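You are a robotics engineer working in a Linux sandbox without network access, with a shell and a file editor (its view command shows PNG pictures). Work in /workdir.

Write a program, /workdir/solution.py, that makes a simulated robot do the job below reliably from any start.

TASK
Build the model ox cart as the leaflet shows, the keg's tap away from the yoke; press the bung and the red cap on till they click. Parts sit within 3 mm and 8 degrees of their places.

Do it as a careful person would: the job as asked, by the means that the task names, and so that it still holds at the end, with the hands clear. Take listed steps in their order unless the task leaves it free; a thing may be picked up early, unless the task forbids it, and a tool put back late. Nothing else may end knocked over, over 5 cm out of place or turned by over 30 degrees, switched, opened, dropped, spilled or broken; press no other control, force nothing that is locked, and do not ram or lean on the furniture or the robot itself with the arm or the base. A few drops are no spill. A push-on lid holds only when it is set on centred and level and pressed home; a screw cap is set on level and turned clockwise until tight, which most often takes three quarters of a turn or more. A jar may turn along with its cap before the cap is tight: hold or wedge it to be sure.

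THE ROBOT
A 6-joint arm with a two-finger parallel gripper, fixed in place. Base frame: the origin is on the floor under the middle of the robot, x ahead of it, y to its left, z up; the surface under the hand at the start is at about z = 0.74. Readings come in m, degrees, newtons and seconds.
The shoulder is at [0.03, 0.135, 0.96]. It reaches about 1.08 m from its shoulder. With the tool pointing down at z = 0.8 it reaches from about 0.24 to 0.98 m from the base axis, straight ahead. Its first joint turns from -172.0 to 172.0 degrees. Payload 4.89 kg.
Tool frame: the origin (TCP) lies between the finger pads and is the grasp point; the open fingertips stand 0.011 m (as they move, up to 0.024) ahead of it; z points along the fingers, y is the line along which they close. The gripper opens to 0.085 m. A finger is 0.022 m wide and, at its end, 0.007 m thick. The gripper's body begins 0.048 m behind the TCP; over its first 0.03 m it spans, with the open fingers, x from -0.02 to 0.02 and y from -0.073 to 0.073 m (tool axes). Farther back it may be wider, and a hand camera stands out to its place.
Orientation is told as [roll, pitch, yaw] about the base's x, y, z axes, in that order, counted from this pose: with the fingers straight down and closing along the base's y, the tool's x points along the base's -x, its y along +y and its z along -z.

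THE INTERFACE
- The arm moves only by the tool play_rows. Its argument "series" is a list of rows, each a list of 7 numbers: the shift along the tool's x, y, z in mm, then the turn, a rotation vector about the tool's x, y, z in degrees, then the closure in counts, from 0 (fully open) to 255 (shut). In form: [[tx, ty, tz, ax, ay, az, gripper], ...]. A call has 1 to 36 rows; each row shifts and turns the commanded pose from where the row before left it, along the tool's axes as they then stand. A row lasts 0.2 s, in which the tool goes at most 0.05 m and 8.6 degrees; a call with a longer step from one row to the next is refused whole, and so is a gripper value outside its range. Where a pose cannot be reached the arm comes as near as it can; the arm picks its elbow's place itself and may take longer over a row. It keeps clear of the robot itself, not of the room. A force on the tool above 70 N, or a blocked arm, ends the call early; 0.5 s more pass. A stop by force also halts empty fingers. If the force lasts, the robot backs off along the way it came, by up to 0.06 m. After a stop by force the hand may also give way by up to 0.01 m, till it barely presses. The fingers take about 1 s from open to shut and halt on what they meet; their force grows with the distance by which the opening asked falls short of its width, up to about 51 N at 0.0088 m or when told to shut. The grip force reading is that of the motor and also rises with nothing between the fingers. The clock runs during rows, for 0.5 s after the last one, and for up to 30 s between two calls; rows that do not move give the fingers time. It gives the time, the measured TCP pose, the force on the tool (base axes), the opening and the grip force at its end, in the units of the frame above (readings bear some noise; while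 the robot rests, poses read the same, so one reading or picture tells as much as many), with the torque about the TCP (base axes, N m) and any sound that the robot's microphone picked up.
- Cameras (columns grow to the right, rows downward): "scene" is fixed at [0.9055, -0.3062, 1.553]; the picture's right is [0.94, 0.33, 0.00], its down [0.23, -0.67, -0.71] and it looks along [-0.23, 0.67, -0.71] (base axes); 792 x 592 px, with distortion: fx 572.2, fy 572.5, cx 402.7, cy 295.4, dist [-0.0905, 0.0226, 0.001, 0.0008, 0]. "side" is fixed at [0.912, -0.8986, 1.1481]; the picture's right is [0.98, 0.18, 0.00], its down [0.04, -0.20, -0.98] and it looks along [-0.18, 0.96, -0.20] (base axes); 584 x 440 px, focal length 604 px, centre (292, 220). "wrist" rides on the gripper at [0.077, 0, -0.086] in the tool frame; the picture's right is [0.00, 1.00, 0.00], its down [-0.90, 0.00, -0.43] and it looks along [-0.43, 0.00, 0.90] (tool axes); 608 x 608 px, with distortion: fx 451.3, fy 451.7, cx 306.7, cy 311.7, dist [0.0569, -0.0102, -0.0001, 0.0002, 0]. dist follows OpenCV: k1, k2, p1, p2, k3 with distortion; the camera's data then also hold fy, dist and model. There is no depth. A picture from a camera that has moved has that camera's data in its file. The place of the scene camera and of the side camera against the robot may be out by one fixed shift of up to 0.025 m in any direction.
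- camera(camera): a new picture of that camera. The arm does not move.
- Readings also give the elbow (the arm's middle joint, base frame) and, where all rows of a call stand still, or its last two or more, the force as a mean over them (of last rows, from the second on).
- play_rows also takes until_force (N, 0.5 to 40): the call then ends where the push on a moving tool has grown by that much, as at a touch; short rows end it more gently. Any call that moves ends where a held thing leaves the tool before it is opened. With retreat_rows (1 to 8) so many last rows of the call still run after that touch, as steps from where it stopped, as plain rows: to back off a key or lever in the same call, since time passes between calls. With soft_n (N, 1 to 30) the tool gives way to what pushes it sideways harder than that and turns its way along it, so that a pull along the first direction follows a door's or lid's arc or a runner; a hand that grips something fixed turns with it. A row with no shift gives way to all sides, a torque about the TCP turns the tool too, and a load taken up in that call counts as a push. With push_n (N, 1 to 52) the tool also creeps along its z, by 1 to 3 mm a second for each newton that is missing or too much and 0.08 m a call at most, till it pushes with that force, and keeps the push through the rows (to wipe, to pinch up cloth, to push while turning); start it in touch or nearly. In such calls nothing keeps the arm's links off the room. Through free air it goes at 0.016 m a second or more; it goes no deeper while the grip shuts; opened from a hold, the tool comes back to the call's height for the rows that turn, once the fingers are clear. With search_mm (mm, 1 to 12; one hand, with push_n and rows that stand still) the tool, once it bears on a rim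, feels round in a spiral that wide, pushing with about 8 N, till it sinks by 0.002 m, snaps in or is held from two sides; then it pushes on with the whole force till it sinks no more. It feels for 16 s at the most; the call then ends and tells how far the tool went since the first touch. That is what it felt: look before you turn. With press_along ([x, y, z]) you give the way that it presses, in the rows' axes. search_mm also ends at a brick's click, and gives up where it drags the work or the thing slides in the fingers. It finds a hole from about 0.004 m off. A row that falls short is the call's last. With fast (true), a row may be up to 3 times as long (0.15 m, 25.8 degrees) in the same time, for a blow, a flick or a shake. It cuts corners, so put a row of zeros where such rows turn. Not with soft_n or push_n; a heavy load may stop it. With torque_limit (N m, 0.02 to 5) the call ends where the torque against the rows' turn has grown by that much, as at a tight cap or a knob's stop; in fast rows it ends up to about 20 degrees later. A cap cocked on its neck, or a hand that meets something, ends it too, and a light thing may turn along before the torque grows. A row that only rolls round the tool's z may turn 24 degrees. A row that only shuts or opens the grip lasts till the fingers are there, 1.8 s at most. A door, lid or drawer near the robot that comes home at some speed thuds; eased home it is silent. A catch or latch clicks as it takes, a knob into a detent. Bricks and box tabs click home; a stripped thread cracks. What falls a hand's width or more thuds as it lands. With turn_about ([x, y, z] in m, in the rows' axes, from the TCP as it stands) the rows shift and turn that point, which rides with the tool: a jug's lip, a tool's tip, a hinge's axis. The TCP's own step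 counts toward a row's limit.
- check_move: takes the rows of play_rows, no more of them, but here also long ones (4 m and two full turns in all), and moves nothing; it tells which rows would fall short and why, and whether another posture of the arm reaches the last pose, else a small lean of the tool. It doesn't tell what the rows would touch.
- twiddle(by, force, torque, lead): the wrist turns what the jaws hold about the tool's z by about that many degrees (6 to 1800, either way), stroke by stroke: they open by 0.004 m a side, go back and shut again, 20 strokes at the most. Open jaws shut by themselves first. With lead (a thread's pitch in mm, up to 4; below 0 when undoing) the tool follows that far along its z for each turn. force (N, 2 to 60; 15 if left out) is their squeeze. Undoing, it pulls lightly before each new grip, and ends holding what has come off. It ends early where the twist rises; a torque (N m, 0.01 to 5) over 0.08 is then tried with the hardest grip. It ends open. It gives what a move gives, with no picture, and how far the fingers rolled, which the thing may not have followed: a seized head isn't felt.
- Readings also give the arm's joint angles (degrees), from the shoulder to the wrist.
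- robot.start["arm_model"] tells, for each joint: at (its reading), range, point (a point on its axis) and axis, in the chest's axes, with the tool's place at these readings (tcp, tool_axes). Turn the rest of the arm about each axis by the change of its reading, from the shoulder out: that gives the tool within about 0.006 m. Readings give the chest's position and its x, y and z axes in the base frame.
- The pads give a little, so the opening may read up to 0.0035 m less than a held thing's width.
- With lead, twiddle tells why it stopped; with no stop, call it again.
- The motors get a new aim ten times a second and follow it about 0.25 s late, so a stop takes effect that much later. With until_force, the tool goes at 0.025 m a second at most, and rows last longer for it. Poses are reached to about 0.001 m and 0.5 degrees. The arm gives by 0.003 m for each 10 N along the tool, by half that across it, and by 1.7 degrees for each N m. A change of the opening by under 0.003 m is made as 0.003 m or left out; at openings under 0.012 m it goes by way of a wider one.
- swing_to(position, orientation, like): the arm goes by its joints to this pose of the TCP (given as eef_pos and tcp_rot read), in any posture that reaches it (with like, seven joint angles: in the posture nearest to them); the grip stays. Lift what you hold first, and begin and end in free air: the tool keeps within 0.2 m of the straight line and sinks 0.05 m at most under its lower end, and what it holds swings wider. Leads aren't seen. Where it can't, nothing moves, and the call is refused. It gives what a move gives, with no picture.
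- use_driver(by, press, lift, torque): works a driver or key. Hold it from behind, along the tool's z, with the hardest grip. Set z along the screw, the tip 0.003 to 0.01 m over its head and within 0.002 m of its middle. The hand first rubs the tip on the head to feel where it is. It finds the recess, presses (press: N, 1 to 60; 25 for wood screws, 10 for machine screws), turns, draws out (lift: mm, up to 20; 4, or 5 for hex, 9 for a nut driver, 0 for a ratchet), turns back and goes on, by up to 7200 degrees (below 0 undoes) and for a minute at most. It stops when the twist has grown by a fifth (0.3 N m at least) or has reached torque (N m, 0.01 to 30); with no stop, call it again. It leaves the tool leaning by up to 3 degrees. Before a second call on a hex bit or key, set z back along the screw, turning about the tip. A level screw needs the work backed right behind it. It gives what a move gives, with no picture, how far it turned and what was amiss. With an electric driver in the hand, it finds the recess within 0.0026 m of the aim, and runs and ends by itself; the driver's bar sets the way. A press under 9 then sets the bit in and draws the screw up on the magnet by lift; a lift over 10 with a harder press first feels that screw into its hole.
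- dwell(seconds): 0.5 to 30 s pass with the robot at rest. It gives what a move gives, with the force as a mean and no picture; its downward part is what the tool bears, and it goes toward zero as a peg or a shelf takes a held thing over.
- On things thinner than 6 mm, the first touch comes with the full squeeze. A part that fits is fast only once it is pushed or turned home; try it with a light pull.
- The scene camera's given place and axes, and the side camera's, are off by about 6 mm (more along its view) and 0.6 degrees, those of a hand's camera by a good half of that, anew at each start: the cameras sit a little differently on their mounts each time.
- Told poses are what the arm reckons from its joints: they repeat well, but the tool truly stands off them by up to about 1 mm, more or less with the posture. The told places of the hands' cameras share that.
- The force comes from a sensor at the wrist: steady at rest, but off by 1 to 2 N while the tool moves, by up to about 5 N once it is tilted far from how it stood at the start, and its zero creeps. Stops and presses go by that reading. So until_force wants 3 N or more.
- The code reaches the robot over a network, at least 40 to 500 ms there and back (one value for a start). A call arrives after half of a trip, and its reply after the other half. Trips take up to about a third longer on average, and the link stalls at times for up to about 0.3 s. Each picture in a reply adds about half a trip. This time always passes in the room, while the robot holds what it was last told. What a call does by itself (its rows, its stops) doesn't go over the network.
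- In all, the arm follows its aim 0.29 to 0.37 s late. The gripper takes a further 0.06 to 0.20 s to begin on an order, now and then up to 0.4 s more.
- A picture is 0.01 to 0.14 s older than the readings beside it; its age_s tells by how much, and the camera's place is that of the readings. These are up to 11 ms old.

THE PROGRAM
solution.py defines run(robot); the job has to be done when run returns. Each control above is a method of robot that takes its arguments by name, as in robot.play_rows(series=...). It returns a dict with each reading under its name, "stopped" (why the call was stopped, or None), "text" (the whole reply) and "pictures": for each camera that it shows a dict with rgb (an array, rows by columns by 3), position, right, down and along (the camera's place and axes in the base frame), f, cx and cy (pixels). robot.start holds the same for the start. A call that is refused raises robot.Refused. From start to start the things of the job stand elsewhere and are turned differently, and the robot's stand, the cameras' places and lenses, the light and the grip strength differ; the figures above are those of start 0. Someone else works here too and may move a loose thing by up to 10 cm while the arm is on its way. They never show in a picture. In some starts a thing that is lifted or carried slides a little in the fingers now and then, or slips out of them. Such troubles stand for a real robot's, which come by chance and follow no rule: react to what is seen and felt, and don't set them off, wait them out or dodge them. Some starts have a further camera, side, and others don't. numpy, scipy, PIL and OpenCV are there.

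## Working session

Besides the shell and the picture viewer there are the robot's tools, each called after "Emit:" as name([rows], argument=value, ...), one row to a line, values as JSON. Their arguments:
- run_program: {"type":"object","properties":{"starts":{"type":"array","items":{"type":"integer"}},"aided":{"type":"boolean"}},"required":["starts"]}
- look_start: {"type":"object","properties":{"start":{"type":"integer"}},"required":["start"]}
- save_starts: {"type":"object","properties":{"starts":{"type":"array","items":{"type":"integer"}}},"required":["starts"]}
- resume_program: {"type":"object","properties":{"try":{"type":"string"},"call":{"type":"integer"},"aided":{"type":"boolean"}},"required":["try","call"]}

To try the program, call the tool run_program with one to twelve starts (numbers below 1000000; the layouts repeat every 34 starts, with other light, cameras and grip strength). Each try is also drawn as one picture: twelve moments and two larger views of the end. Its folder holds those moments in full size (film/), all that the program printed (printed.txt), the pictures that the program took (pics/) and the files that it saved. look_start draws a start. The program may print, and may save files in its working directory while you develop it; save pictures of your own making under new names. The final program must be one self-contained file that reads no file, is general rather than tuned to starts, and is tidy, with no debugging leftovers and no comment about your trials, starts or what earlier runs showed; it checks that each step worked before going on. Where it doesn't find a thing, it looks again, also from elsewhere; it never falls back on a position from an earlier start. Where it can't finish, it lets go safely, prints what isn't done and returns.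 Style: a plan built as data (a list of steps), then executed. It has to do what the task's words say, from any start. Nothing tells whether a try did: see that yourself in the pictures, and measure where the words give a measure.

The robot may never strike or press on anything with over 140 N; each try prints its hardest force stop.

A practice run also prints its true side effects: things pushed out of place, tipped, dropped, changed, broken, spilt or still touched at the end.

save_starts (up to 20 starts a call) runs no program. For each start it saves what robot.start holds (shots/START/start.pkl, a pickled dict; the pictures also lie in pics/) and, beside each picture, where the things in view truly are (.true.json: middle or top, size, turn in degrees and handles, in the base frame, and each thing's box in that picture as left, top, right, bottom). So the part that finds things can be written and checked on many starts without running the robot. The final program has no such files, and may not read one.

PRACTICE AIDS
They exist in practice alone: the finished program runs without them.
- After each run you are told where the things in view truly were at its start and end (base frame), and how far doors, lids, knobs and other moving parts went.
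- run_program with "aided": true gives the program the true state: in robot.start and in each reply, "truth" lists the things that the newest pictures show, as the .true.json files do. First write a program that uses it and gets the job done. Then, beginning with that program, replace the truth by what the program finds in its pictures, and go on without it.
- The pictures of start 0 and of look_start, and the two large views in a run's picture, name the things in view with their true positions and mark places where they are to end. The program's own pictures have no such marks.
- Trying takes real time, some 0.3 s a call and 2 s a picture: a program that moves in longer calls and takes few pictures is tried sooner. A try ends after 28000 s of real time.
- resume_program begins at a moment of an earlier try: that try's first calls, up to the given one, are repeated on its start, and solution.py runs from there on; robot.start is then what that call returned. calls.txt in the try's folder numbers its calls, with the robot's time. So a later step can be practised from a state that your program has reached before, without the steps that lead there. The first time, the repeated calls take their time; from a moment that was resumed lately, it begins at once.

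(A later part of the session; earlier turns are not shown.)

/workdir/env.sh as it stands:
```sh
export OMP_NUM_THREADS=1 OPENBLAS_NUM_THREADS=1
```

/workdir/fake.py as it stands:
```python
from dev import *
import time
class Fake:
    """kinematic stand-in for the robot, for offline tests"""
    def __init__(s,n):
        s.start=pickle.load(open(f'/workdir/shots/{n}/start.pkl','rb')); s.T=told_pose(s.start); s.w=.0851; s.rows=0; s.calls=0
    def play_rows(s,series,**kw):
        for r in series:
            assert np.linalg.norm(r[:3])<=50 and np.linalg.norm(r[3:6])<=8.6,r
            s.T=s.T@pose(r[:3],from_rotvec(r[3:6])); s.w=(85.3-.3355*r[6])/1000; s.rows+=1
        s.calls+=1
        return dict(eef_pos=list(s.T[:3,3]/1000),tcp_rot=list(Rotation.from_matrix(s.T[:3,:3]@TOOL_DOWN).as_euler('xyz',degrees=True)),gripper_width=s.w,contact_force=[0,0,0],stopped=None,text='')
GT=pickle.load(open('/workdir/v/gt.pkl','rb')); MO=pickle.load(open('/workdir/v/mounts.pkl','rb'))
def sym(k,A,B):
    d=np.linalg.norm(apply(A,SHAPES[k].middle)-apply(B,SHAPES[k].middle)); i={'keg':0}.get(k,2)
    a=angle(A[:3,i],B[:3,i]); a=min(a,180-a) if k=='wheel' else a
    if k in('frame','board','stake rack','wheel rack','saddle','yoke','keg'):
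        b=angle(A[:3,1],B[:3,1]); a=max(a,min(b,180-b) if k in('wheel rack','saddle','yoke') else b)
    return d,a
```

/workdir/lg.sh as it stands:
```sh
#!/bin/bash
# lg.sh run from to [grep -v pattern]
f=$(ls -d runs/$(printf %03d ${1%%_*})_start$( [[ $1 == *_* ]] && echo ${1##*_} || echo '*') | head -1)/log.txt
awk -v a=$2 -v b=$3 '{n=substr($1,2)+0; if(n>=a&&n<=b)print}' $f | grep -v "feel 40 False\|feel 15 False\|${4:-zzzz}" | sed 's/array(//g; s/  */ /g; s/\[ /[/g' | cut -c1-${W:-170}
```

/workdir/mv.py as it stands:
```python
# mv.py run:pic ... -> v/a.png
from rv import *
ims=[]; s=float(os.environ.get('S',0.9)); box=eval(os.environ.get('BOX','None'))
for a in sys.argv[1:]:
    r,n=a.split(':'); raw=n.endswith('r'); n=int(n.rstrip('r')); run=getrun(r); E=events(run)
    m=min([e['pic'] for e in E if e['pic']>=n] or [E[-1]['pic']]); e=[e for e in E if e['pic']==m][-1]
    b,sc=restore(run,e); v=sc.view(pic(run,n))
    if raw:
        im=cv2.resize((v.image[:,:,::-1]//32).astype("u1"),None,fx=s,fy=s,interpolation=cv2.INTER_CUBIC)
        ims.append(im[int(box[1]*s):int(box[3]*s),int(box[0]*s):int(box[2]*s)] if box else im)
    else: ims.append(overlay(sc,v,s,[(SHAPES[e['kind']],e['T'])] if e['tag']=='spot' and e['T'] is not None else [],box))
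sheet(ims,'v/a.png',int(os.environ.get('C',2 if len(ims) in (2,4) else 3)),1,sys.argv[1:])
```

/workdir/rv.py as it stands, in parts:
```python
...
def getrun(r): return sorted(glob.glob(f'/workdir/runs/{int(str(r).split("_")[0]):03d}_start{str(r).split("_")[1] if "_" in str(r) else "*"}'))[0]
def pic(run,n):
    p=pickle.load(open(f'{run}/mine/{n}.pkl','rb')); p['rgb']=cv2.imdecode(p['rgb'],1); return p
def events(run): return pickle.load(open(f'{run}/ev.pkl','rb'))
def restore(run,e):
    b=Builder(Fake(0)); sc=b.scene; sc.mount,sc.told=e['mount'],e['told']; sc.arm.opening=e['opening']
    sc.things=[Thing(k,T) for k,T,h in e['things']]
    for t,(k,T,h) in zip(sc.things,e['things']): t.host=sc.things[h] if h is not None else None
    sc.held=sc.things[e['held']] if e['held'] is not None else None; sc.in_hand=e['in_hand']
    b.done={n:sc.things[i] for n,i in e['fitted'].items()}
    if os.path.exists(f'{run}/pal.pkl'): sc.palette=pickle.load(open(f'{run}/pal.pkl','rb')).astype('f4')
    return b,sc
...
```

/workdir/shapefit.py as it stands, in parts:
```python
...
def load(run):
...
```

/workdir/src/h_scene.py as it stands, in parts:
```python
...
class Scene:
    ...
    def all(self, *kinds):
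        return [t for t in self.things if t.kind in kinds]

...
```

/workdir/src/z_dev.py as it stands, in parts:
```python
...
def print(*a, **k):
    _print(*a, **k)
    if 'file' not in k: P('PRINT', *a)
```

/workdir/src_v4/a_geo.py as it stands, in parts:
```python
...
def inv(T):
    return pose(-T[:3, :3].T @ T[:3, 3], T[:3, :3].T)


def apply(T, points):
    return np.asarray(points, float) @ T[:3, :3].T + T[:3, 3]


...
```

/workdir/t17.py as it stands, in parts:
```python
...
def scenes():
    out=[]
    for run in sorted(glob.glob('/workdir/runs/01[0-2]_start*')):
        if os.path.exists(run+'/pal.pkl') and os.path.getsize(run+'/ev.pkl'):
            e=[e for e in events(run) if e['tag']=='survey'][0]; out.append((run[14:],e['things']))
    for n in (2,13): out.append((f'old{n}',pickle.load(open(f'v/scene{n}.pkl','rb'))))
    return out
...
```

```bash
cd /workdir; . ./env.sh; W=160 ./lg.sh 21_23 517 776 | grep -v "reckon\|feel" | head -60
```

```text
[517 p129 1916s] spot saddle 2 0.76 [-0.13 -0.3 0.41 -0.3 0.23 -0.03]
[517 p129 1922s] nudge saddle [235.93 -116.28 6.91]
[517 p129 1922s] nudged False [235.93 -116.28 6.91] 84.2 20
[517 p129 1922s] PRINT fit saddle: the hand can't get at the saddle
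[545 p142 1975s] spot pin 13 0.75 [23.48 -48.2 11.21 4.67 4.71 105.33]
[549 p144 1986s] spot saddle 2 0.78 [0.11 -0.22 -0.15 -0.01 0.18 0.04]
[549 p144 1987s] take saddle [666.12 430.94 850.29] cost 13.3 tilt 45 45 ((0, 0, 10), [0., 1., 0.]), 58) open 69 69
[552 p145 1993s] refit saddle True 0.5 [0.22 -0.17 -0.23 0.36 0.33 -0.23]
[557 p145 2001s] held 58.1 [0. 1.3 1.1] [0.66 0. -0.5 -0. -0.14 -0. ]
[561 p146 2020s] sight 0.95 4 [-0.22 -0.14 0.24 0.17 -0.31 0.34]
[571 p148 2048s] spot saddle 2 0.78 [0.14 0.28 0.41 -0.04 0.43 -0.19]
[571 p148 2048s] take saddle [425.14 524.52 755.45] cost 1.1 tilt 0 0 ((0, 0, 6), [1., 0., 0.]), 14) open 25 25
[574 p149 2057s] refit saddle True 0.84 [-0.14 0.14 -0.34 -0.5 -0.12 0.02]
[579 p149 2069s] held 14.0 [-0.2 0.2 0.5] [0.12 0. -0.2 -0. -0.01 0. ]
[582 p150 2080s] sight 0.94 4 [-0.19 -0.02 -0.16 0.11 -0.27 0.04]
[582 p150 2080s] refit frame True 0.93 [-0.27 -0.1 -0.02 -0.02 -0.06 -0. ]
[587 p151 2090s] refit frame True 0.91 [-0.04 -0.21 0.1 -0.01 -0.01 0.01]
[587 p151 2090s] sits saddle True 0.87 [0.34 -0.07 -0.63] [0.22 -0.15 -0.11]
[592 p153 2102s] spot saddle 2 0.82 [0.02 0.02 -0.08 0.29 -0.26 0.04]
[592 p153 2102s] take saddle [721.51 199.58 746.49] cost 12.8 tilt 45 45 ((0, 0, 10), [0., 1., 0.]), 58) open 69 69
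[595 p154 2109s] refit saddle True 0.59 [0.37 0.29 -0.26 0.07 -0.11 0.17]
[600 p154 2122s] held 58.1 [0.8 0.8 1. ] [-0.89 -0. 0.04 0. 0.13 0. ]
[604 p155 2144s] sight 0.95 4 [-0.31 -0.11 0.05 0.31 0.2 0.05]
[613 p157 2166s] spot saddle 2 0.79 [0.17 0.56 0.17 -0.72 0.4 179.78]
[613 p157 2166s] take saddle [424.9 525.28 755.43] cost 1.1 tilt 0 0 ((0, 0, 6), [1., 0., 0.]), 14) open 25 25
[616 p158 2171s] refit saddle True 0.82 [-0.17 -0.19 -0.36 -0.23 0.04 -0.05]
[621 p158 2179s] held 14.0 [-0.7 0. 0.5] [-0.16 -0. -0.86 0. -0.2 0. ]
[624 p159 2187s] sight 0.91 4 [0.1 -0.02 0.04 -0.22 -0.43 -0.01]
[624 p159 2187s] refit frame True 0.9 [-0.25 0.52 -0.35 0.09 0.11 -0. ]
[629 p160 2200s] refit frame True 0.92 [0.1 -0.17 0.1 0. 0.02 0. ]
[629 p160 2200s] sits saddle True 0.88 [-0.15 -0.08 -0.11] [0.31 -0.06 -0.13]
[637 p163 2225s] spot keg 3 0.91 [-0.31 0.06 0.38 0.02 -0.17 0.09]
[637 p163 2228s] take keg [850.12 339.95 787.27] cost 0.0 tilt 3 0 ((0, 0, 0), [0., 1., 0.]), 57) open 68 68
[640 p164 2237s] refit keg True 0.9 [0.05 0.22 0.06 -0.07 -0.1 -0.06]
[645 p164 2249s] held 56.9 [-0.3 -0.1 -0.3] [0.31 0. -0.21 -0. 0.21 0. ]
[648 p165 2262s] sight 0.9 4 [0.07 -0.01 -0.09 -0.21 0.2 -0.02]
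[648 p165 2262s] refit frame True 0.93 [-0.05 -0.29 -0.07 -0.07 -0.04 0. ]
[653 p166 2275s] refit frame True 0.93 [-0.02 0. -0.05 -0.01 0.03 -0.02]
[653 p166 2275s] sits keg True 0.89 [-0.23 -0.16 0.52] [-0.04 0.06 -0.14]
[658 p168 2285s] spot bung 2 0.86 [0.28 -0.15 0.01 -0.37 0.46 -1.02]
[658 p168 2290s] nudge bung [454.06 99.01 8.99]
[662 p168 2311s] TEXT stopped in row 3: the held thing left the tool; the commanded pose is now the measured one [] [0.4, 0.5, 0.8]
[664 p168 2316s] nudged True [457.63 88.27 8.99] 26.1 35
[669 p170 2326s] spot bung 2 0.89 [10.76 14.78 0.15 -0.58 0.28 -0.25]
[669 p170 2330s] nudge bung [455. 106.38 9.11]
[675 p170 2359s] nudged True [482.42 -0.54 9.14] 26.9 35
[680 p172 2370s] spot bung 2 0.73 [62.48 102.57 -3.82 12.26 26.92 40.66]
[684 p174 2379s] spot bung 2 0.89 [-3.14 -3.93 3.8 -11.36 -27.71 -40.89]
[684 p174 2385s] nudge bung [455.85 111.45 9.08]
[690 p174 2412s] nudged True [484.25 4.11 9.12] 26.9 35
[695 p176 2421s] spot bung 2 0.84 [59.83 99.85 -0.46 -3.96 8.32 0.03]
[699 p178 2430s] spot bung 2 0.91 [-0.1 -0.25 0.06 4.36 -7.75 0.33]
[699 p178 2433s] take bung [1042.31 211.25 748.3 ] cost 14.3 tilt 29 8 ((0, 0, 5), [0. , 0.5 , 0.87]), 27) open 38 38
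[702 p179 2444s] refit bung False 0.0 [0. 0. 0. -0. 0. -0.]
[702 p179 2444s] PRINT fit bung: the bung is not where it was
[708 p181 2455s] spot bung 2 0.87 [-0.15 0.03 0. 79.44 -144.6 -0.28]
[708 p181 2458s] take bung [1042.18 211.29 748.29] cost 14.4 tilt 29 8 ((0, 0, 5), [0. , 0.5 , 0.87]), 27) open 38 38
[711 p182 2466s] refit bung False 0.0 [0. 0. 0. -0. 0. -0.]
[711 p182 2466s] PRINT fit bung: the bung is not where it was
[744 p197 2525s] spot bung 2 0.88 [-0.01 0.01 -0.12 79.41 -144.23 0.31]
```

```bash
cd /workdir; . ./env.sh; cat > tr.py <<'E'
# tr.py run kind pic0 pic1 : truth of a kind in frame coordinates over pictures
from rv import *
run=getrun(sys.argv[1]); kind=sys.argv[2]; a,b_=map(int,sys.argv[3:5])
e=[e for e in events(run) if e['pic']<=a][-1]; b,sc=restore(run,e); F=sc.all('frame')[0].T
seen={}
for n in range(a,b_+1):
    p=pickle.load(open(f'{run}/mine/{n}.pkl','rb'))
    for t in p['truth'] or []:
        if kind in t['name']:
            c=t.get('middle') or t.get('top'); key=(t['name'],tuple(np.round(np.array(c)*200)))
            if key not in seen: seen[key]=[t,c]
            seen[key].append(n)
for k,v in seen.items(): print(k[0],np.round(v[1],3),'frame',apply(inv(F),1000*np.array(v[1])).round(),{x:v[0][x] for x in v[0] if x in('size','turn','turn_deg','tilt')},v[2:][:14])
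E
python - <<'E'
from rv import *
p=pic(getrun('21_20'),220); print(p['truth'][0] if p['truth'] else p['truth'])
E
```

```text
{'name': 'cart frame', 'centre': [0.558, 0.396, 0.803], 'size': [0.31, 0.21, 0.126], 'yaw': -53.0, 'tilt': 0, 'foot_top_z': [0.74, 0.866]}
```

```bash
cd /workdir; . ./env.sh; sed -i "s/t.get('middle') or t.get('top')/t['centre']/; s/('size','turn','turn_deg','tilt')/('yaw','tilt')/" tr.py; echo 20; python tr.py 21_20 stake 218 260 | grep -v rack| awk 'NR<=8'; python tr.py 21_20 bung 73 120; echo 23;  python tr.py 21_23 bung 202 240;  python tr.py 21_23 stake 248 290 | grep -v "rack\|tilt': [0-3]}"; echo 25; python tr.py 21_25 stake 222 260 | grep -v "rack\|tilt': [0-3]}"; python tr.py 21_25 cap 380 401; echo 26; python tr.py 21_26 pin 29 70;  python tr.py 21_26 stake 212 250 | grep -v "rack\|tilt': [0-3]}"
```

```text
20
stake [0.39 0.83 0.8 ] frame [-446.  132.   60.] {'yaw': -33.0, 'tilt': 0} [218, 219, 220, 221, 222, 223, 224, 225, 226, 227, 228, 229, 230, 231]
stake [0.43 0.8  0.8 ] frame [-398.  148.   59.] {'yaw': -33.0, 'tilt': 0} [218, 219, 220, 221, 222, 223, 224, 225, 226, 227, 228, 229, 230, 231]
stake [0.48 0.77 0.8 ] frame [-351.  165.   59.] {'yaw': -33.0, 'tilt': 0} [218, 219, 220, 221, 222, 223, 224, 225, 226, 227, 228, 229, 230, 231]
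stake [0.37 0.79 0.8 ] frame [-429.   85.   60.] {'yaw': -33.0, 'tilt': 0} [218, 219, 220, 221, 222, 223, 224, 225, 226, 227, 228, 229, 230, 231]
stake [0.41 0.76 0.8 ] frame [-381.  101.   60.] {'yaw': -33.0, 'tilt': 0} [218, 219, 220, 221, 222, 223, 224, 225, 226, 227, 228, 229, 230, 231]
stake [0.46 0.55 0.78] frame [-183.   10.   45.] {'yaw': -39.0, 'tilt': 0} [218, 219, 220, 221, 222, 223, 224, 225, 226, 227, 228, 229, 230, 231]
bung [0.56 0.37 0.86] frame [ 23. -10. 116.] {'yaw': -124.0, 'tilt': 0} [73, 74, 75, 76, 77, 78, 79, 80, 81, 82, 83, 84, 85, 86]
23
bung [0.69 0.42 0.85] frame [ 58.  16. 114.] {'yaw': -147.0, 'tilt': 90} [202, 203, 204, 205, 206, 207, 208, 209, 210, 211, 212, 213, 214, 215]
25
26
linchpin [0.45 0.57 0.86] frame [-104.   49.  126.] {'yaw': -96.0, 'tilt': 0} [29, 30, 31, 32, 33, 34, 35, 36, 37, 38, 39, 40, 41, 42]
linchpin [0.07 0.6  0.75] frame [-362. -227.    7.] {'yaw': 126.0, 'tilt': 90} [29, 30, 31, 32, 33, 34, 35, 36, 37, 38, 39, 40, 41, 42]
```

```bash
cd /workdir; . ./env.sh; W=150 ./lg.sh 21_20 1212 1270 | grep -v "reckon\|feel" | head -32; python tr.py 21_20 keg 60 430 | cut -c1-130; python tr.py 21_20 frame 60 430 | cut -c1-130;  W=150 ./lg.sh 17_18 0 2000 | grep -B12 -A8 "out of place" | grep -v "reckon\|feel"
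```

```text
[1223 p423 3038s] refit frame True 0.64 [0.9 -0.96 0.14 -0.03 -0.21 0.07]
[1223 p423 3039s] refit frame True 0.64 [0.12 0.09 -0.03 0.02 -0.08 -0.01]
[1223 p423 3039s] sits wheel True 0.75 [-0.3 -1.44 -0.7 ] [0.94 0.7 -0. ]
[1223 p423 3039s] refit frame True 0.64 [0.06 0.04 -0.02 0.02 -0.03 -0.01]
[1223 p423 3039s] sits wheel True 0.74 [-0.29 -0.34 0.09] [-0.17 -0.05 0. ]
[1223 p423 3039s] refit frame True 0.65 [0.02 0.03 -0.02 0.01 -0.02 -0. ]
[1223 p423 3040s] sits pin True 0.81 [-0.63 0.09 -0.35] [-3.65 -2.55 0. ]
[1223 p423 3040s] refit frame True 0.64 [0. 0. 0.01 0.01 -0. 0. ]
[1223 p423 3040s] sits pin True 0.68 [-0.89 -0. 0.6 ] [-3.2 -1.33 -0. ]
[1223 p423 3040s] refit frame True 0.64 [0.01 0.01 -0. 0. -0. -0. ]
[1223 p423 3040s] sits keg False 0.88 [-2.88 -0.42 0.37] [-0.24 -0.12 -0.03]
[1229 p426 3058s] spot keg 3 0.89 [-0.02 -0.23 0.08 -0.14 0.2 0.02]
[1229 p426 3059s] refit frame True 0.78 [-0.45 -0.98 -0.16 -0.26 0.28 0.1 ]
[1229 p426 3059s] sits keg False 0.89 [-3.14 -0.45 0.59] [-0.18 -0.1 -0.07]
[1229 p426 3059s] PRINT check cart: the keg is out of place
[1238 p429 3084s] spot keg 3 0.89 [0.11 0.17 -0.18 -0.19 0.15 -0.01]
[1238 p429 3085s] take keg [476.58 507.71 879.65] cost 5.4 tilt 0 0 ((-27, 0, 0), [0., 1., 0.]), 55.5) open 66.5 66.5
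[1241 p430 3093s] refit keg True 0.86 [-0.38 0.3 0.29 0.54 0.04 0.03]
[1246 p430 3110s] held 56.9 [0.4 0.5 -1.9] [-0.38 -0. -0.61 -0. -0.03 0. ]
[1248 p431 3118s] sight 0.87 4 [-0.02 -0.19 -0.34 -0.14 -0.09 0.42]
[1248 p431 3118s] refit frame True 0.85 [-0.1 -0.12 -0.05 -0.04 0.04 -0.1 ]
[1253 p432 3133s] refit frame True 0.82 [0.08 0.19 0.07 -0.03 -0.01 0.08]
[1253 p432 3134s] sits keg True 0.85 [0.01 -0.01 0.91] [0.04 0.24 0.06]
[1263 p436 3158s] refit frame True 0.65 [-0.1 -0.07 0. 0.04 0.07 0.05]
[1263 p436 3159s] refit frame True 0.65 [-0.01 0.01 0.01 0.01 0.01 0. ]
[1263 p436 3159s] sits wheel True 0.76 [-0.13 -0.94 0.04] [0.56 0.59 -0. ]
[1263 p436 3159s] refit frame True 0.65 [-0. 0. -0. 0. 0. -0.]
[1263 p436 3159s] sits wheel True 0.77 [0.13 -0.71 0.16] [-0.4 0.04 0. ]
[1263 p436 3159s] refit frame True 0.65 [0. 0. -0. 0. -0. -0.]
[1263 p436 3159s] sits pin True 0.82 [-0.33 0.59 0.23] [-3.46 -3.14 0. ]
[1263 p436 3160s] refit frame True 0.65 [0. -0. 0. 0. -0. 0.]
[1263 p436 3160s] sits pin True 0.72 [-0.78 -0.22 0.79] [-2.25 -2.5 0. ]
keg saddle [0.51 0.45 0.85] frame [-75.   0. 109.] {'yaw': 128.0, 'tilt': 0} [60, 61, 62, 63, 64, 65, 66, 67, 68, 69, 70, 71, 72, 
keg saddle [0.55 0.41 0.85] frame [-19.   0. 109.] {'yaw': 127.0, 'tilt': 0} [60, 61, 62, 63, 64, 65, 66, 67, 68, 69, 70, 71, 72, 
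little keg [0.85 0.26 0.79] frame [284. 149.  46.] {'yaw': -39.0, 'tilt': 0} [60, 61, 62, 63]
little keg [0.52 0.44 0.92] frame [-58.   0. 175.] {'yaw': -53.0, 'tilt': 0} [64]
little keg [0.52 0.44 0.88] frame [-58.  -0. 140.] {'yaw': -53.0, 'tilt': 0} [65, 66, 67, 68, 69, 70, 71, 72, 73, 74, 75, 76, 77, 
keg saddle [0.5  0.47 0.85] frame [-92.  -2. 109.] {'yaw': 129.0, 'tilt': 0} [366, 367, 368, 369]
keg saddle [0.54 0.42 0.85] frame [-36.  -0. 109.] {'yaw': 128.0, 'tilt': 0} [366, 367, 368, 369]
little keg [0.51 0.45 0.88] frame [-75.  -1. 140.] {'yaw': -52.0, 'tilt': 0} [366, 367, 368, 369]
keg saddle [0.47 0.52 0.85] frame [-154.    3.  110.] {'yaw': 136.0, 'tilt': 0} [373, 374, 375, 376, 377, 378, 379, 380, 381, 382,
keg saddle [0.51 0.48 0.85] frame [-99.  11. 109.] {'yaw': 135.0, 'tilt': 0} [373, 374, 375, 376, 377, 378, 379, 380, 381, 382, 38
little keg [0.48 0.51 0.88] frame [-142.    5.  141.] {'yaw': -45.0, 'tilt': 0} [373, 374, 375, 376, 377, 378, 379, 380, 381, 382,
cart frame [0.56 0.4  0.8 ] frame [-2.  1. 63.] {'yaw': -53.0, 'tilt': 0} [60, 61, 62, 63, 64, 65, 66, 67, 68, 69, 70, 71, 72, 73]
cart frame [0.55 0.41 0.8 ] frame [-19.   1.  63.] {'yaw': -52.0, 'tilt': 0} [366, 367, 368, 369]
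cart frame [0.52 0.47 0.8 ] frame [-83.  13.  63.] {'yaw': -45.0, 'tilt': 0} [373, 374, 375, 376, 377, 378, 379, 380, 381, 382, 38
[340 p85 1123s] refit frame True 0.76 [-0.01 0.01 0. 0. 0.01 -0. ]
[340 p85 1123s] sits wheel True 0.91 [-0.08 -0.6 0.09] [-0.32 0.29 -0. ]
[340 p85 1123s] refit frame True 0.76 [0. -0. 0. -0. -0. 0.]
[340 p85 1124s] sits pin True 0.82 [-0.44 -0.84 0.06] [4. 1.36 -0. ]
[340 p85 1124s] refit frame True 0.76 [0.01 -0. -0. -0. -0. 0. ]
[340 p85 1124s] sits pin True 0.83 [-0.97 0.41 0.36] [-3.41 -0.03 -0. ]
[340 p85 1124s] refit frame True 0.76 [0. 0. -0. 0. -0. 0.]
[340 p85 1124s] sits keg False 0.88 [2.02 -1.23 0.55] [-0.49 0.04 -0.02]
[346 p88 1143s] spot keg 3 0.82 [0.15 0.01 -0.15 0.46 0.68 0.02]
[346 p88 1143s] refit frame True 0.88 [0.19 -0.15 -0.17 -0.08 -0.05 0.02]
[346 p88 1144s] sits keg False 0.88 [2.05 -1.25 0.52] [0.14 0.02 -0. ]
[346 p88 1144s] PRINT check cart: the keg is out of place
[354 p91 1164s] spot keg 3 0.82 [-0.13 0.15 0.18 0.32 0.68 -0. ]
[354 p91 1164s] take keg [571.54 482.64 879.78] cost 0.0 tilt 1 0 ((0, 0, 0), [0., 1., 0.]), 57) open 68 68
[357 p92 1172s] refit keg True 0.86 [0.15 0.14 0.03 -0.06 -0.36 0.04]
[362 p92 1185s] held 56.8 [-0.3 -0.1 -0.7] [0.19 0. -0.05 0. -0.01 -0. ]
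[364 p93 1190s] sight 0.88 1 [-0.15 -0.05 -0.49 0.58 0.09 0.23]
[364 p93 1190s] refit frame True 0.91 [-0.13 0.58 0.15 0.11 -0.06 0.01]
```

```bash
cd /workdir; . ./env.sh; cat t17.py | head -40; cat t18.py | head -30; python - <<'E'
from t17 import *
print([n for n,_ in scenes()])
E
```

```text
from rv import *
def scenes():
    out=[]
    for run in sorted(glob.glob('/workdir/runs/01[0-2]_start*')):
        if os.path.exists(run+'/pal.pkl') and os.path.getsize(run+'/ev.pkl'):
            e=[e for e in events(run) if e['tag']=='survey'][0]; out.append((run[14:],e['things']))
    for n in (2,13): out.append((f'old{n}',pickle.load(open(f'v/scene{n}.pkl','rb'))))
    return out
def build(L):
    b=Builder(Fake(0)); sc=b.scene; sc.things=[Thing(k,T) for k,T,h in L]
    for t,(k,T,h) in zip(sc.things,L): t.host=sc.things[h] if h is not None else None
    sc.laid_out=sc.bodies()
    return b,sc
def feasible(room,kind,T):
    s=Site(room,kind,T); G,_,c=grasps(kind); tot=c+s.least
    for n in np.argsort(tot):
        if not np.isfinite(tot[n]): break
        st=s.stance(n,G[n].pinch.width)
        if st: return G[n].cost+st.cost
if __name__=='__main__':
    rng=np.random.default_rng(0); stat={}; fails=[]
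    for name,L in scenes():
        b,sc=build(L)
        for t in sc.things:
            if t.kind not in sys.argv[2:] or t.T[2,3]<700: continue
            room=sc.room(t); low=apply(t.T,t.shape.corners)[:,2].min()
            T=shifted(t.T,max(0,TABLE-low)*Z); c=feasible(room,t.kind,T)
            if c is None or c>9: print(name,t.kind,t.middle.round(),c)
            k=0
            while k<int(sys.argv[1]):
                p=t.middle*(1,1,0)+TABLE*Z+rng.uniform(40,100)*heading(rng.uniform(0,360)); T=pose(p,turn(Z,rng.uniform(0,360)))@RESTS[t.kind][0]
                if room.gap(t.shape,T)<12 or np.hypot(*p[:2])>1070: continue
                k+=1; c=feasible(room,t.kind,T); stat.setdefault(t.kind,[]).append(c)
                if c is None: fails.append((name,sc.things.index(t),T)); print('  fail',name,t.kind,p[:2].round(),round(np.hypot(*p[:2])),round(room.gap(t.shape,T,100)),min((round(Room(None,[(u.shape,u.T)]).gap(t.shape,T,150)),u.kind) for u in sc.things if u is not t)[1])
    for k,v in stat.items(): print(k,len(v),'fail',sum(c is None for c in v),'hard',sum(c is not None and c>8 for c in v))
    pickle.dump(fails,open('v/fails.pkl','wb'))
from t17 import *
def top(sc,t,T=None,half=130,s=2.0):
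    im=np.full((int(2*half*s),)*2+(3,),255,'u1'); T=t.T if T is None else T; c=apply(T,t.shape.middle)[:2]
    items=[(so@U[:3,:3].T+U[:3,3],u is t) for u in sc.things for U in [T if u is t else u.T] for so in u.shape.solids]
    for P,me in sorted(items,key=lambda i:(i[1],i[0][:,2].max())):
        uv=((P[:,:2]-c)*(1,-1)+half)*s; h=P[:,2].max()-TABLE; g=int(max(0,230-h*1.5))
        hull=cv2.convexHull(uv.astype('i4')); cv2.fillConvexPoly(im,hull,(0,0,255) if me else (g,g,g)); cv2.polylines(im,[hull],True,(0,0,0))
    d=-unit(c)*(1,-1)*60; o=np.array([half*s]*2); cv2.arrowedLine(im,tuple((o+d/2).astype(int)),tuple((o+d*1.5).astype(int)),(255,0,0),1)
    return im
if __name__=='__main__':
    S=dict(scenes()); ims=[]; names=[]
    for name in ('old7','old29'):
        b,sc=build(S[name]); ims.append(top(sc,sc.all('bung')[0])); names.append(name)
    for name,i,T in pickle.load(open('v/fails.pkl','rb'))[:4]:
        b,sc=build(S[name]); ims.append(top(sc,sc.things[i],T)); names.append(name)
    sheet(ims,'v/a.png',3,1,names)
['010_start12', '011_start10', '011_start14', '011_start18', '011_start4', '012_start1', '012_start16', '012_start21', '012_start24', '012_start29', '012_start3', '012_start5', '012_start7', 'old2', 'old13']
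```

```bash
cd /workdir; cat src/d_view.py | sed -n 1,180p
```

```text
# ---------------------------------------------------------------- pictures and edge fitting

FINE = 32  # steps to a grey level in a view's image


def camera_pose(picture):
    R = Rotation.from_matrix(np.c_[picture["right"], picture["down"], picture["along"]]).as_matrix()
    return pose(1000 * np.array(picture["position"]), R)


class View:
    """A picture freed of distortion, where it was taken from, and the shapes that ride with the camera and block it."""

    def __init__(self, picture, T, tool=None, blockers=()):
        self.T, self.tool, self.blockers = T, tool, list(blockers)
        rgb = np.asarray(picture["rgb"], np.uint8)
        self.size = np.array(rgb.shape[1::-1])
        lens = np.array([[picture["f"], 0, picture["cx"]], [0, picture.get("fy", picture["f"]), picture["cy"]], Z])
        bend = np.array(picture.get("dist", np.zeros(5)), float)
        self.lens = cv2.getOptimalNewCameraMatrix(lens, bend, self.size, 0)[0]
        maps = cv2.initUndistortRectifyMap(lens, bend, None, self.lens, self.size, cv2.CV_32FC1)
        rgb = cv2.remap(rgb, *maps, cv2.INTER_CUBIC, borderMode=cv2.BORDER_REPLICATE)
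        self.image = cv2.GaussianBlur(rgb.astype(np.int16) * FINE, (0, 0), 0.6)
        self.focal, self.centre = np.diag(self.lens)[:2], self.lens[:2, 2]

    def code(self, uv=None):
        """The colours of some pixels, or of all, as numbers into a palette."""
        colours = self.image if uv is None else self.image[uv[..., 1], uv[..., 0]]
        return colours // (4 * FINE) @ np.array([4096, 64, 1], np.int32)

    def slope(self):
        """The direction in which the brightness changes, shortened where it barely does."""
        grey = cv2.GaussianBlur(np.log(self.image @ np.full(3, 1 / 3 / FINE, np.float32) + 15), (0, 0), 1.5)
        dx, dy = cv2.Sobel(grey, cv2.CV_32F, 1, 0), cv2.Sobel(grey, cv2.CV_32F, 0, 1)
        return np.dstack([dx, dy]) / (np.hypot(dx, dy) + 0.3)[..., None]

    def project(self, points):
        c = (points - self.T[:3, 3]) @ self.T[:3, :3]
        return c[..., :2] / np.maximum(c[..., 2:], 1.0) * self.focal + self.centre

    def on_level(self, uv, z):
        xy = (np.asarray(uv, float) - self.centre) / self.focal
        way = np.concatenate([xy, np.ones(xy.shape[:-1] + (1,))], -1) @ self.T[:3, :3].T
        return self.T[:3, 3] + way * (z - self.T[2, 3]) / np.minimum(way[..., 2:], -0.02)

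    def from_above(self, image, corner, cell, count):
        """The image laid onto a level square grid that begins at a corner."""
        H = self.lens @ self.T[:3, :3].T @ np.c_[cell * X, cell * Y, corner - self.T[:3, 3]]
        laid = cv2.warpPerspective(image, H, (count, count), flags=cv2.WARP_INVERSE_MAP + cv2.INTER_LINEAR)
        if H[2, 2] + count * np.minimum(H[2, :2], 0).sum() < 0:
            laid[H[2, 0] * np.arange(count) < -H[2, 1] * np.arange(count)[:, None] - H[2, 2]] = 0
        return laid

    def inside(self, uv, margin=3):
        return np.all((uv > margin) & (uv < self.size - 1 - margin), -1)

    def sees(self, points, others=()):
        """Which points lie in the picture with nothing in front of them."""
        seen = self.inside(self.project(points))
        for shape, T in [*self.blockers, *others]:
            back = inv(T)
            seen[seen] = ~shape.hides(apply(back, points[seen]), apply(back, self.T[:3, 3]), 0.3)
        return seen

    def covered(self, things, paints=None):
        """A mask of the pixels that the things' solids cover, or only their solids of some paints."""
        mask = np.zeros(self.size[::-1], np.uint8)
        for shape, T in things:
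            for solid, paint in zip(shape.solids, shape.paints):
                if paints is None or paint in paints:
                    uv = self.project(apply(T, solid)).clip(-2e4, 2e4)
                    cv2.fillConvexPoly(mask, cv2.convexHull(uv.astype(np.int32)), 1)
        return cv2.dilate(mask, np.ones((5, 5), np.uint8)) > 0


def read(image, uv):
    uv = uv.astype(np.float32)
    return cv2.remap(image, uv[..., 0], uv[..., 1], cv2.INTER_LINEAR, borderMode=cv2.BORDER_REPLICATE)


class Trace:
    """The visible edges of a shape at a pose, as points of one view with the normals across them."""

    def __init__(self, shape, T, view, others=(), count=350):
        eye = apply(inv(T), view.T[:3, 3])
        pixel = np.linalg.norm(eye - shape.middle) / view.focal[0]
        self.slack = np.clip(0.45 / pixel, 1.0, 1.6)
        edge, t, outline = shape.samples(eye, max(2.0 * pixel, min(14 * shape.radius / count, 9 * pixel)))
        a, b = shape.edges[edge, :3], shape.edges[edge, 3:6]
        local = a + t[:, None] * (b - a)
        keep = view.sees(apply(T, local), others) if len(local) else np.zeros(0, bool)
        if keep.any():
            keep[keep] = ~shape.hides(local[keep], eye)
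        self.view, self.edge, self.t, self.outline, self.local = view, edge[keep], t[keep], outline[keep], local[keep]
        points = apply(T, self.local)
        self.uv = view.project(points)
        along = unit(view.project(points + 0.1 * unit(b - a)[keep] @ T[:3, :3].T) - self.uv)
        self.normal = along[:, ::-1] * [1, -1]

    def support(self, poses):
        """For each of many nearby poses, how much of these edges the picture would show."""
        points = self.local[::3] @ poses[:, :3, :3].transpose(0, 2, 1) + poses[:, None, :3, 3]
        return (dot(read(self.view.slope(), self.view.project(points)), self.normal[::3]) ** 2).sum(1)

    def search(self, reach):
        """For each point, the offset (px) of the best picture edge within reach, and its contrast."""
        if not len(self.uv):
            self.offset = self.contrast = self.goal = np.zeros(0)
            return self
        s = np.arange(-reach - 1, reach + 1.01, 0.5)
        line = self.uv[:, None] + s[:, None] * self.normal[:, None]
        side = (self.normal[:, ::-1] * [1, -1])[:, None]
        profile = sum(read(self.view.image, line + k * side) for k in (-1, 0, 1)) / np.float32(3 * FINE)
        slope = np.linalg.norm(profile[:, 2:] - profile[:, :-2], axis=2)
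        mid = slope[:, 1:-1]
        peak = (mid >= slope[:, :-2]) & (mid > slope[:, 2:])
        contrast = mid / (20 + profile[:, 2:-2].mean(2))
        merit = peak * np.minimum(contrast, 0.3) * np.exp(-0.5 * (s[2:-2] / (0.6 * reach)) ** 2)
        i, rows = merit.argmax(1), np.arange(len(mid))
        before, here, after = slope[rows, i], slope[rows, i + 1], slope[rows, i + 2]
        self.offset = s[i + 2] + 0.25 * np.clip((after - before) / (2 * here - before - after + 1e-6), -1, 1)
        self.contrast = contrast[rows, i] * peak[rows, i]
        self.goal = ((self.uv + self.offset[:, None] * self.normal) * self.normal).sum(1)
        return self

    def errors(self, T, scale):
        """Misfits (px) at pose T, their weights, the points, and the misfits' gradients by the points."""
        points = apply(T, self.local)
        miss = self.goal - (self.view.project(points) * self.normal).sum(1)
        weight = np.clip((self.contrast - 0.03) / 0.1, 0, 1) * np.clip(1 - (miss / scale) ** 2, 0, 1) ** 2
        c = (points - self.view.T[:3, 3]) @ self.view.T[:3, :3]
        across = np.c_[self.normal, -(self.normal * c[:, :2]).sum(1) / c[:, 2]] * self.view.focal[0] / c[:, 2:]
        return miss, weight, points, across @ self.view.T[:3, :3].T


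def nudged(T, step):
    """T shifted (mm) and turned about its own origin (degrees) in the outer axes."""
    return pose(T[:3, 3] + step[:3], from_rotvec(step[3:]) @ T[:3, :3])


def gradient(points, across, about):
    return np.c_[across, np.radians(np.cross(points - about, across))]


def stiffness(spread, R=np.eye(3)):
    """The weights that hold a pose within a spread (mm, degrees) along and about the axes R."""
    B = np.kron(np.eye(2), R)
    return B / np.square(np.asarray(spread, float)) @ B.T


def offset(T, U, point):
    """The shift of one of T's points, and the turn, that take T to U."""
    return np.r_[apply(U, point) - apply(T, point), rotvec(U[:3, :3] @ T[:3, :3].T)]


def fit(shape, T, views, stiff, others=(), reaches=(6, 4, 3, 2), prior=None, pivot=None):
    """Refines a pose on the edges in the views, held to the prior as stiffly as given."""
    prior, pivot = T if prior is None else prior, shape.middle if pivot is None else pivot
    for reach in reaches:
        traces = [t.search(reach) for t in (Trace(shape, T, v, others) for v in views) if len(t.uv)]
        for scale in (1.5, 1.0, 0.7):
            H, g = stiff.copy(), stiff @ offset(T, prior, pivot)
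            for trace in traces:
                miss, weight, points, across = trace.errors(T, max(scale * reach, 1.3))
                J = gradient(points, across, apply(T, pivot))
                weight = weight / (0.5 * reach) ** 2
                H, g = H + J.T @ (J * weight[:, None]), g + J.T @ (weight * miss)
            step = np.linalg.solve(H, g)
            T = shifted(pivoted(T, from_rotvec(step[3:]), pivot), step[:3])
    return T


def agreement(shape, T, views, others=()):
    """The share of a shape's visible edges that the views show, and how many edge points were looked at."""
    traces = [Trace(shape, T, v, others).search(2) for v in views]
    hits = np.concatenate([[]] + [(np.abs(t.offset) < t.slack) * np.clip((t.contrast - 0.03) / 0.07, 0, 1) for t in traces])
    return (hits.mean() if len(hits) else 0.0), len(hits)
```

```bash
cd /workdir; . ./env.sh; python - <<'E'
from rv import *
have={}
for run in sorted(glob.glob('/workdir/runs/0*_start*')):
    try:
        e=[e for e in events(run) if e['tag']=='survey'][0]
        if any(k=='leaflet' for k,_,_ in e['things']) and int(run[14:17])>=10: have[int(run.split('start')[1])%34]=(run[14:],e['things'])
    except Exception as x: pass
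print({k:v[0][:3] for k,v in sorted(have.items())}); print([n for n in range(34) if n not in have])
pickle.dump(have,open('v/layouts.pkl','wb'))
E
ls shots | tr '\n' ' '
```

```text
{0: '016', 1: '013', 2: '016', 3: '013', 4: '017', 5: '012', 6: '017', 7: '016', 8: '017', 9: '013', 10: '017', 11: '017', 12: '017', 13: '017', 14: '017', 15: '017', 16: '013', 17: '016', 18: '017', 19: '021', 20: '021', 21: '016', 22: '021', 23: '021', 24: '013', 25: '021', 26: '021', 29: '016'}
[27, 28, 30, 31, 32, 33]
0 1 10 11 12 13 14 15 16 17 18 19 2 20 21 22 23 24 25 26 27 28 29 3 30 31 32 33 34 35 36 37 38 39 4 5 6 7 8 9 
```

```bash
cd /workdir; . ./env.sh; W=150 ./lg.sh 21_25 1026 1040 | grep -v "reckon\|feel"; W=150 ./lg.sh 21_26 1223 1256 | grep -v "reckon\|feel"; S=0.55 C=3 python mv.py 21_23:179 21_25:381 21_25:382 21_26:443 21_26:444 21_20:360
```

```text
[1026 p379 2526s] CHAOS cap [170.6 -8.65 185.01]
[1026 p379 2526s] PRINT fit cap: let go on purpose
[1034 p381 2545s] spot cap 2 0.89 [-9.76 5.52 8.7 28.92 86.64 -28.7 ]
[1034 p381 2547s] take cap [682.62 390.56 748.69] cost 5.1 tilt 15 15 ((0, 0, 11.5), [0., 1., 0.]), 18) open 29 29
[1038 p382 2559s] refit cap False 0.0 [0. 0. 0. 0. 0. -0.]
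[1038 p382 2559s] PRINT fit cap: the cap is not where it was
[1223 p437 3183s] nudged True [194.9 -92.73 10.33] 0.0 20
[1229 p439 3200s] spot yoke 2 0.75 [1. 9.81 -0.27 0.17 -0.12 -0.93]
[1229 p439 3201s] take yoke [525.45 257.78 748.41] cost 16.2 tilt 45 45 ((0, 45, 11), [0., 0., 1.]), 14) open 25 25
[1232 p440 3209s] refit yoke True 0.78 [-0.15 0.06 -0.36 -1. 0.44 0.03]
[1237 p440 3221s] held 15.2 [-0.7 -0.7 -0.3] [0.22 -0. 0.06 0. 0.08 0. ]
[1241 p441 3241s] sight 0.84 4 [0.07 0.29 -0.09 0.39 0.09 0.21]
[1250 p443 3266s] spot yoke 2 0.55 [-4.24 -7.01 -0.95 -0.02 -0.15 4. ]
[1250 p443 3266s] take yoke [271.63 343.24 810.24] cost 8.7 tilt 30 60 ((0, 0, 7), [1., 0., 0.]), 20) open 31 31
[1254 p444 3278s] refit yoke False 0.28 [0. 0. 0. 0. 0. 0.]
[1254 p444 3278s] PRINT fit yoke: the yoke is not where it was
```

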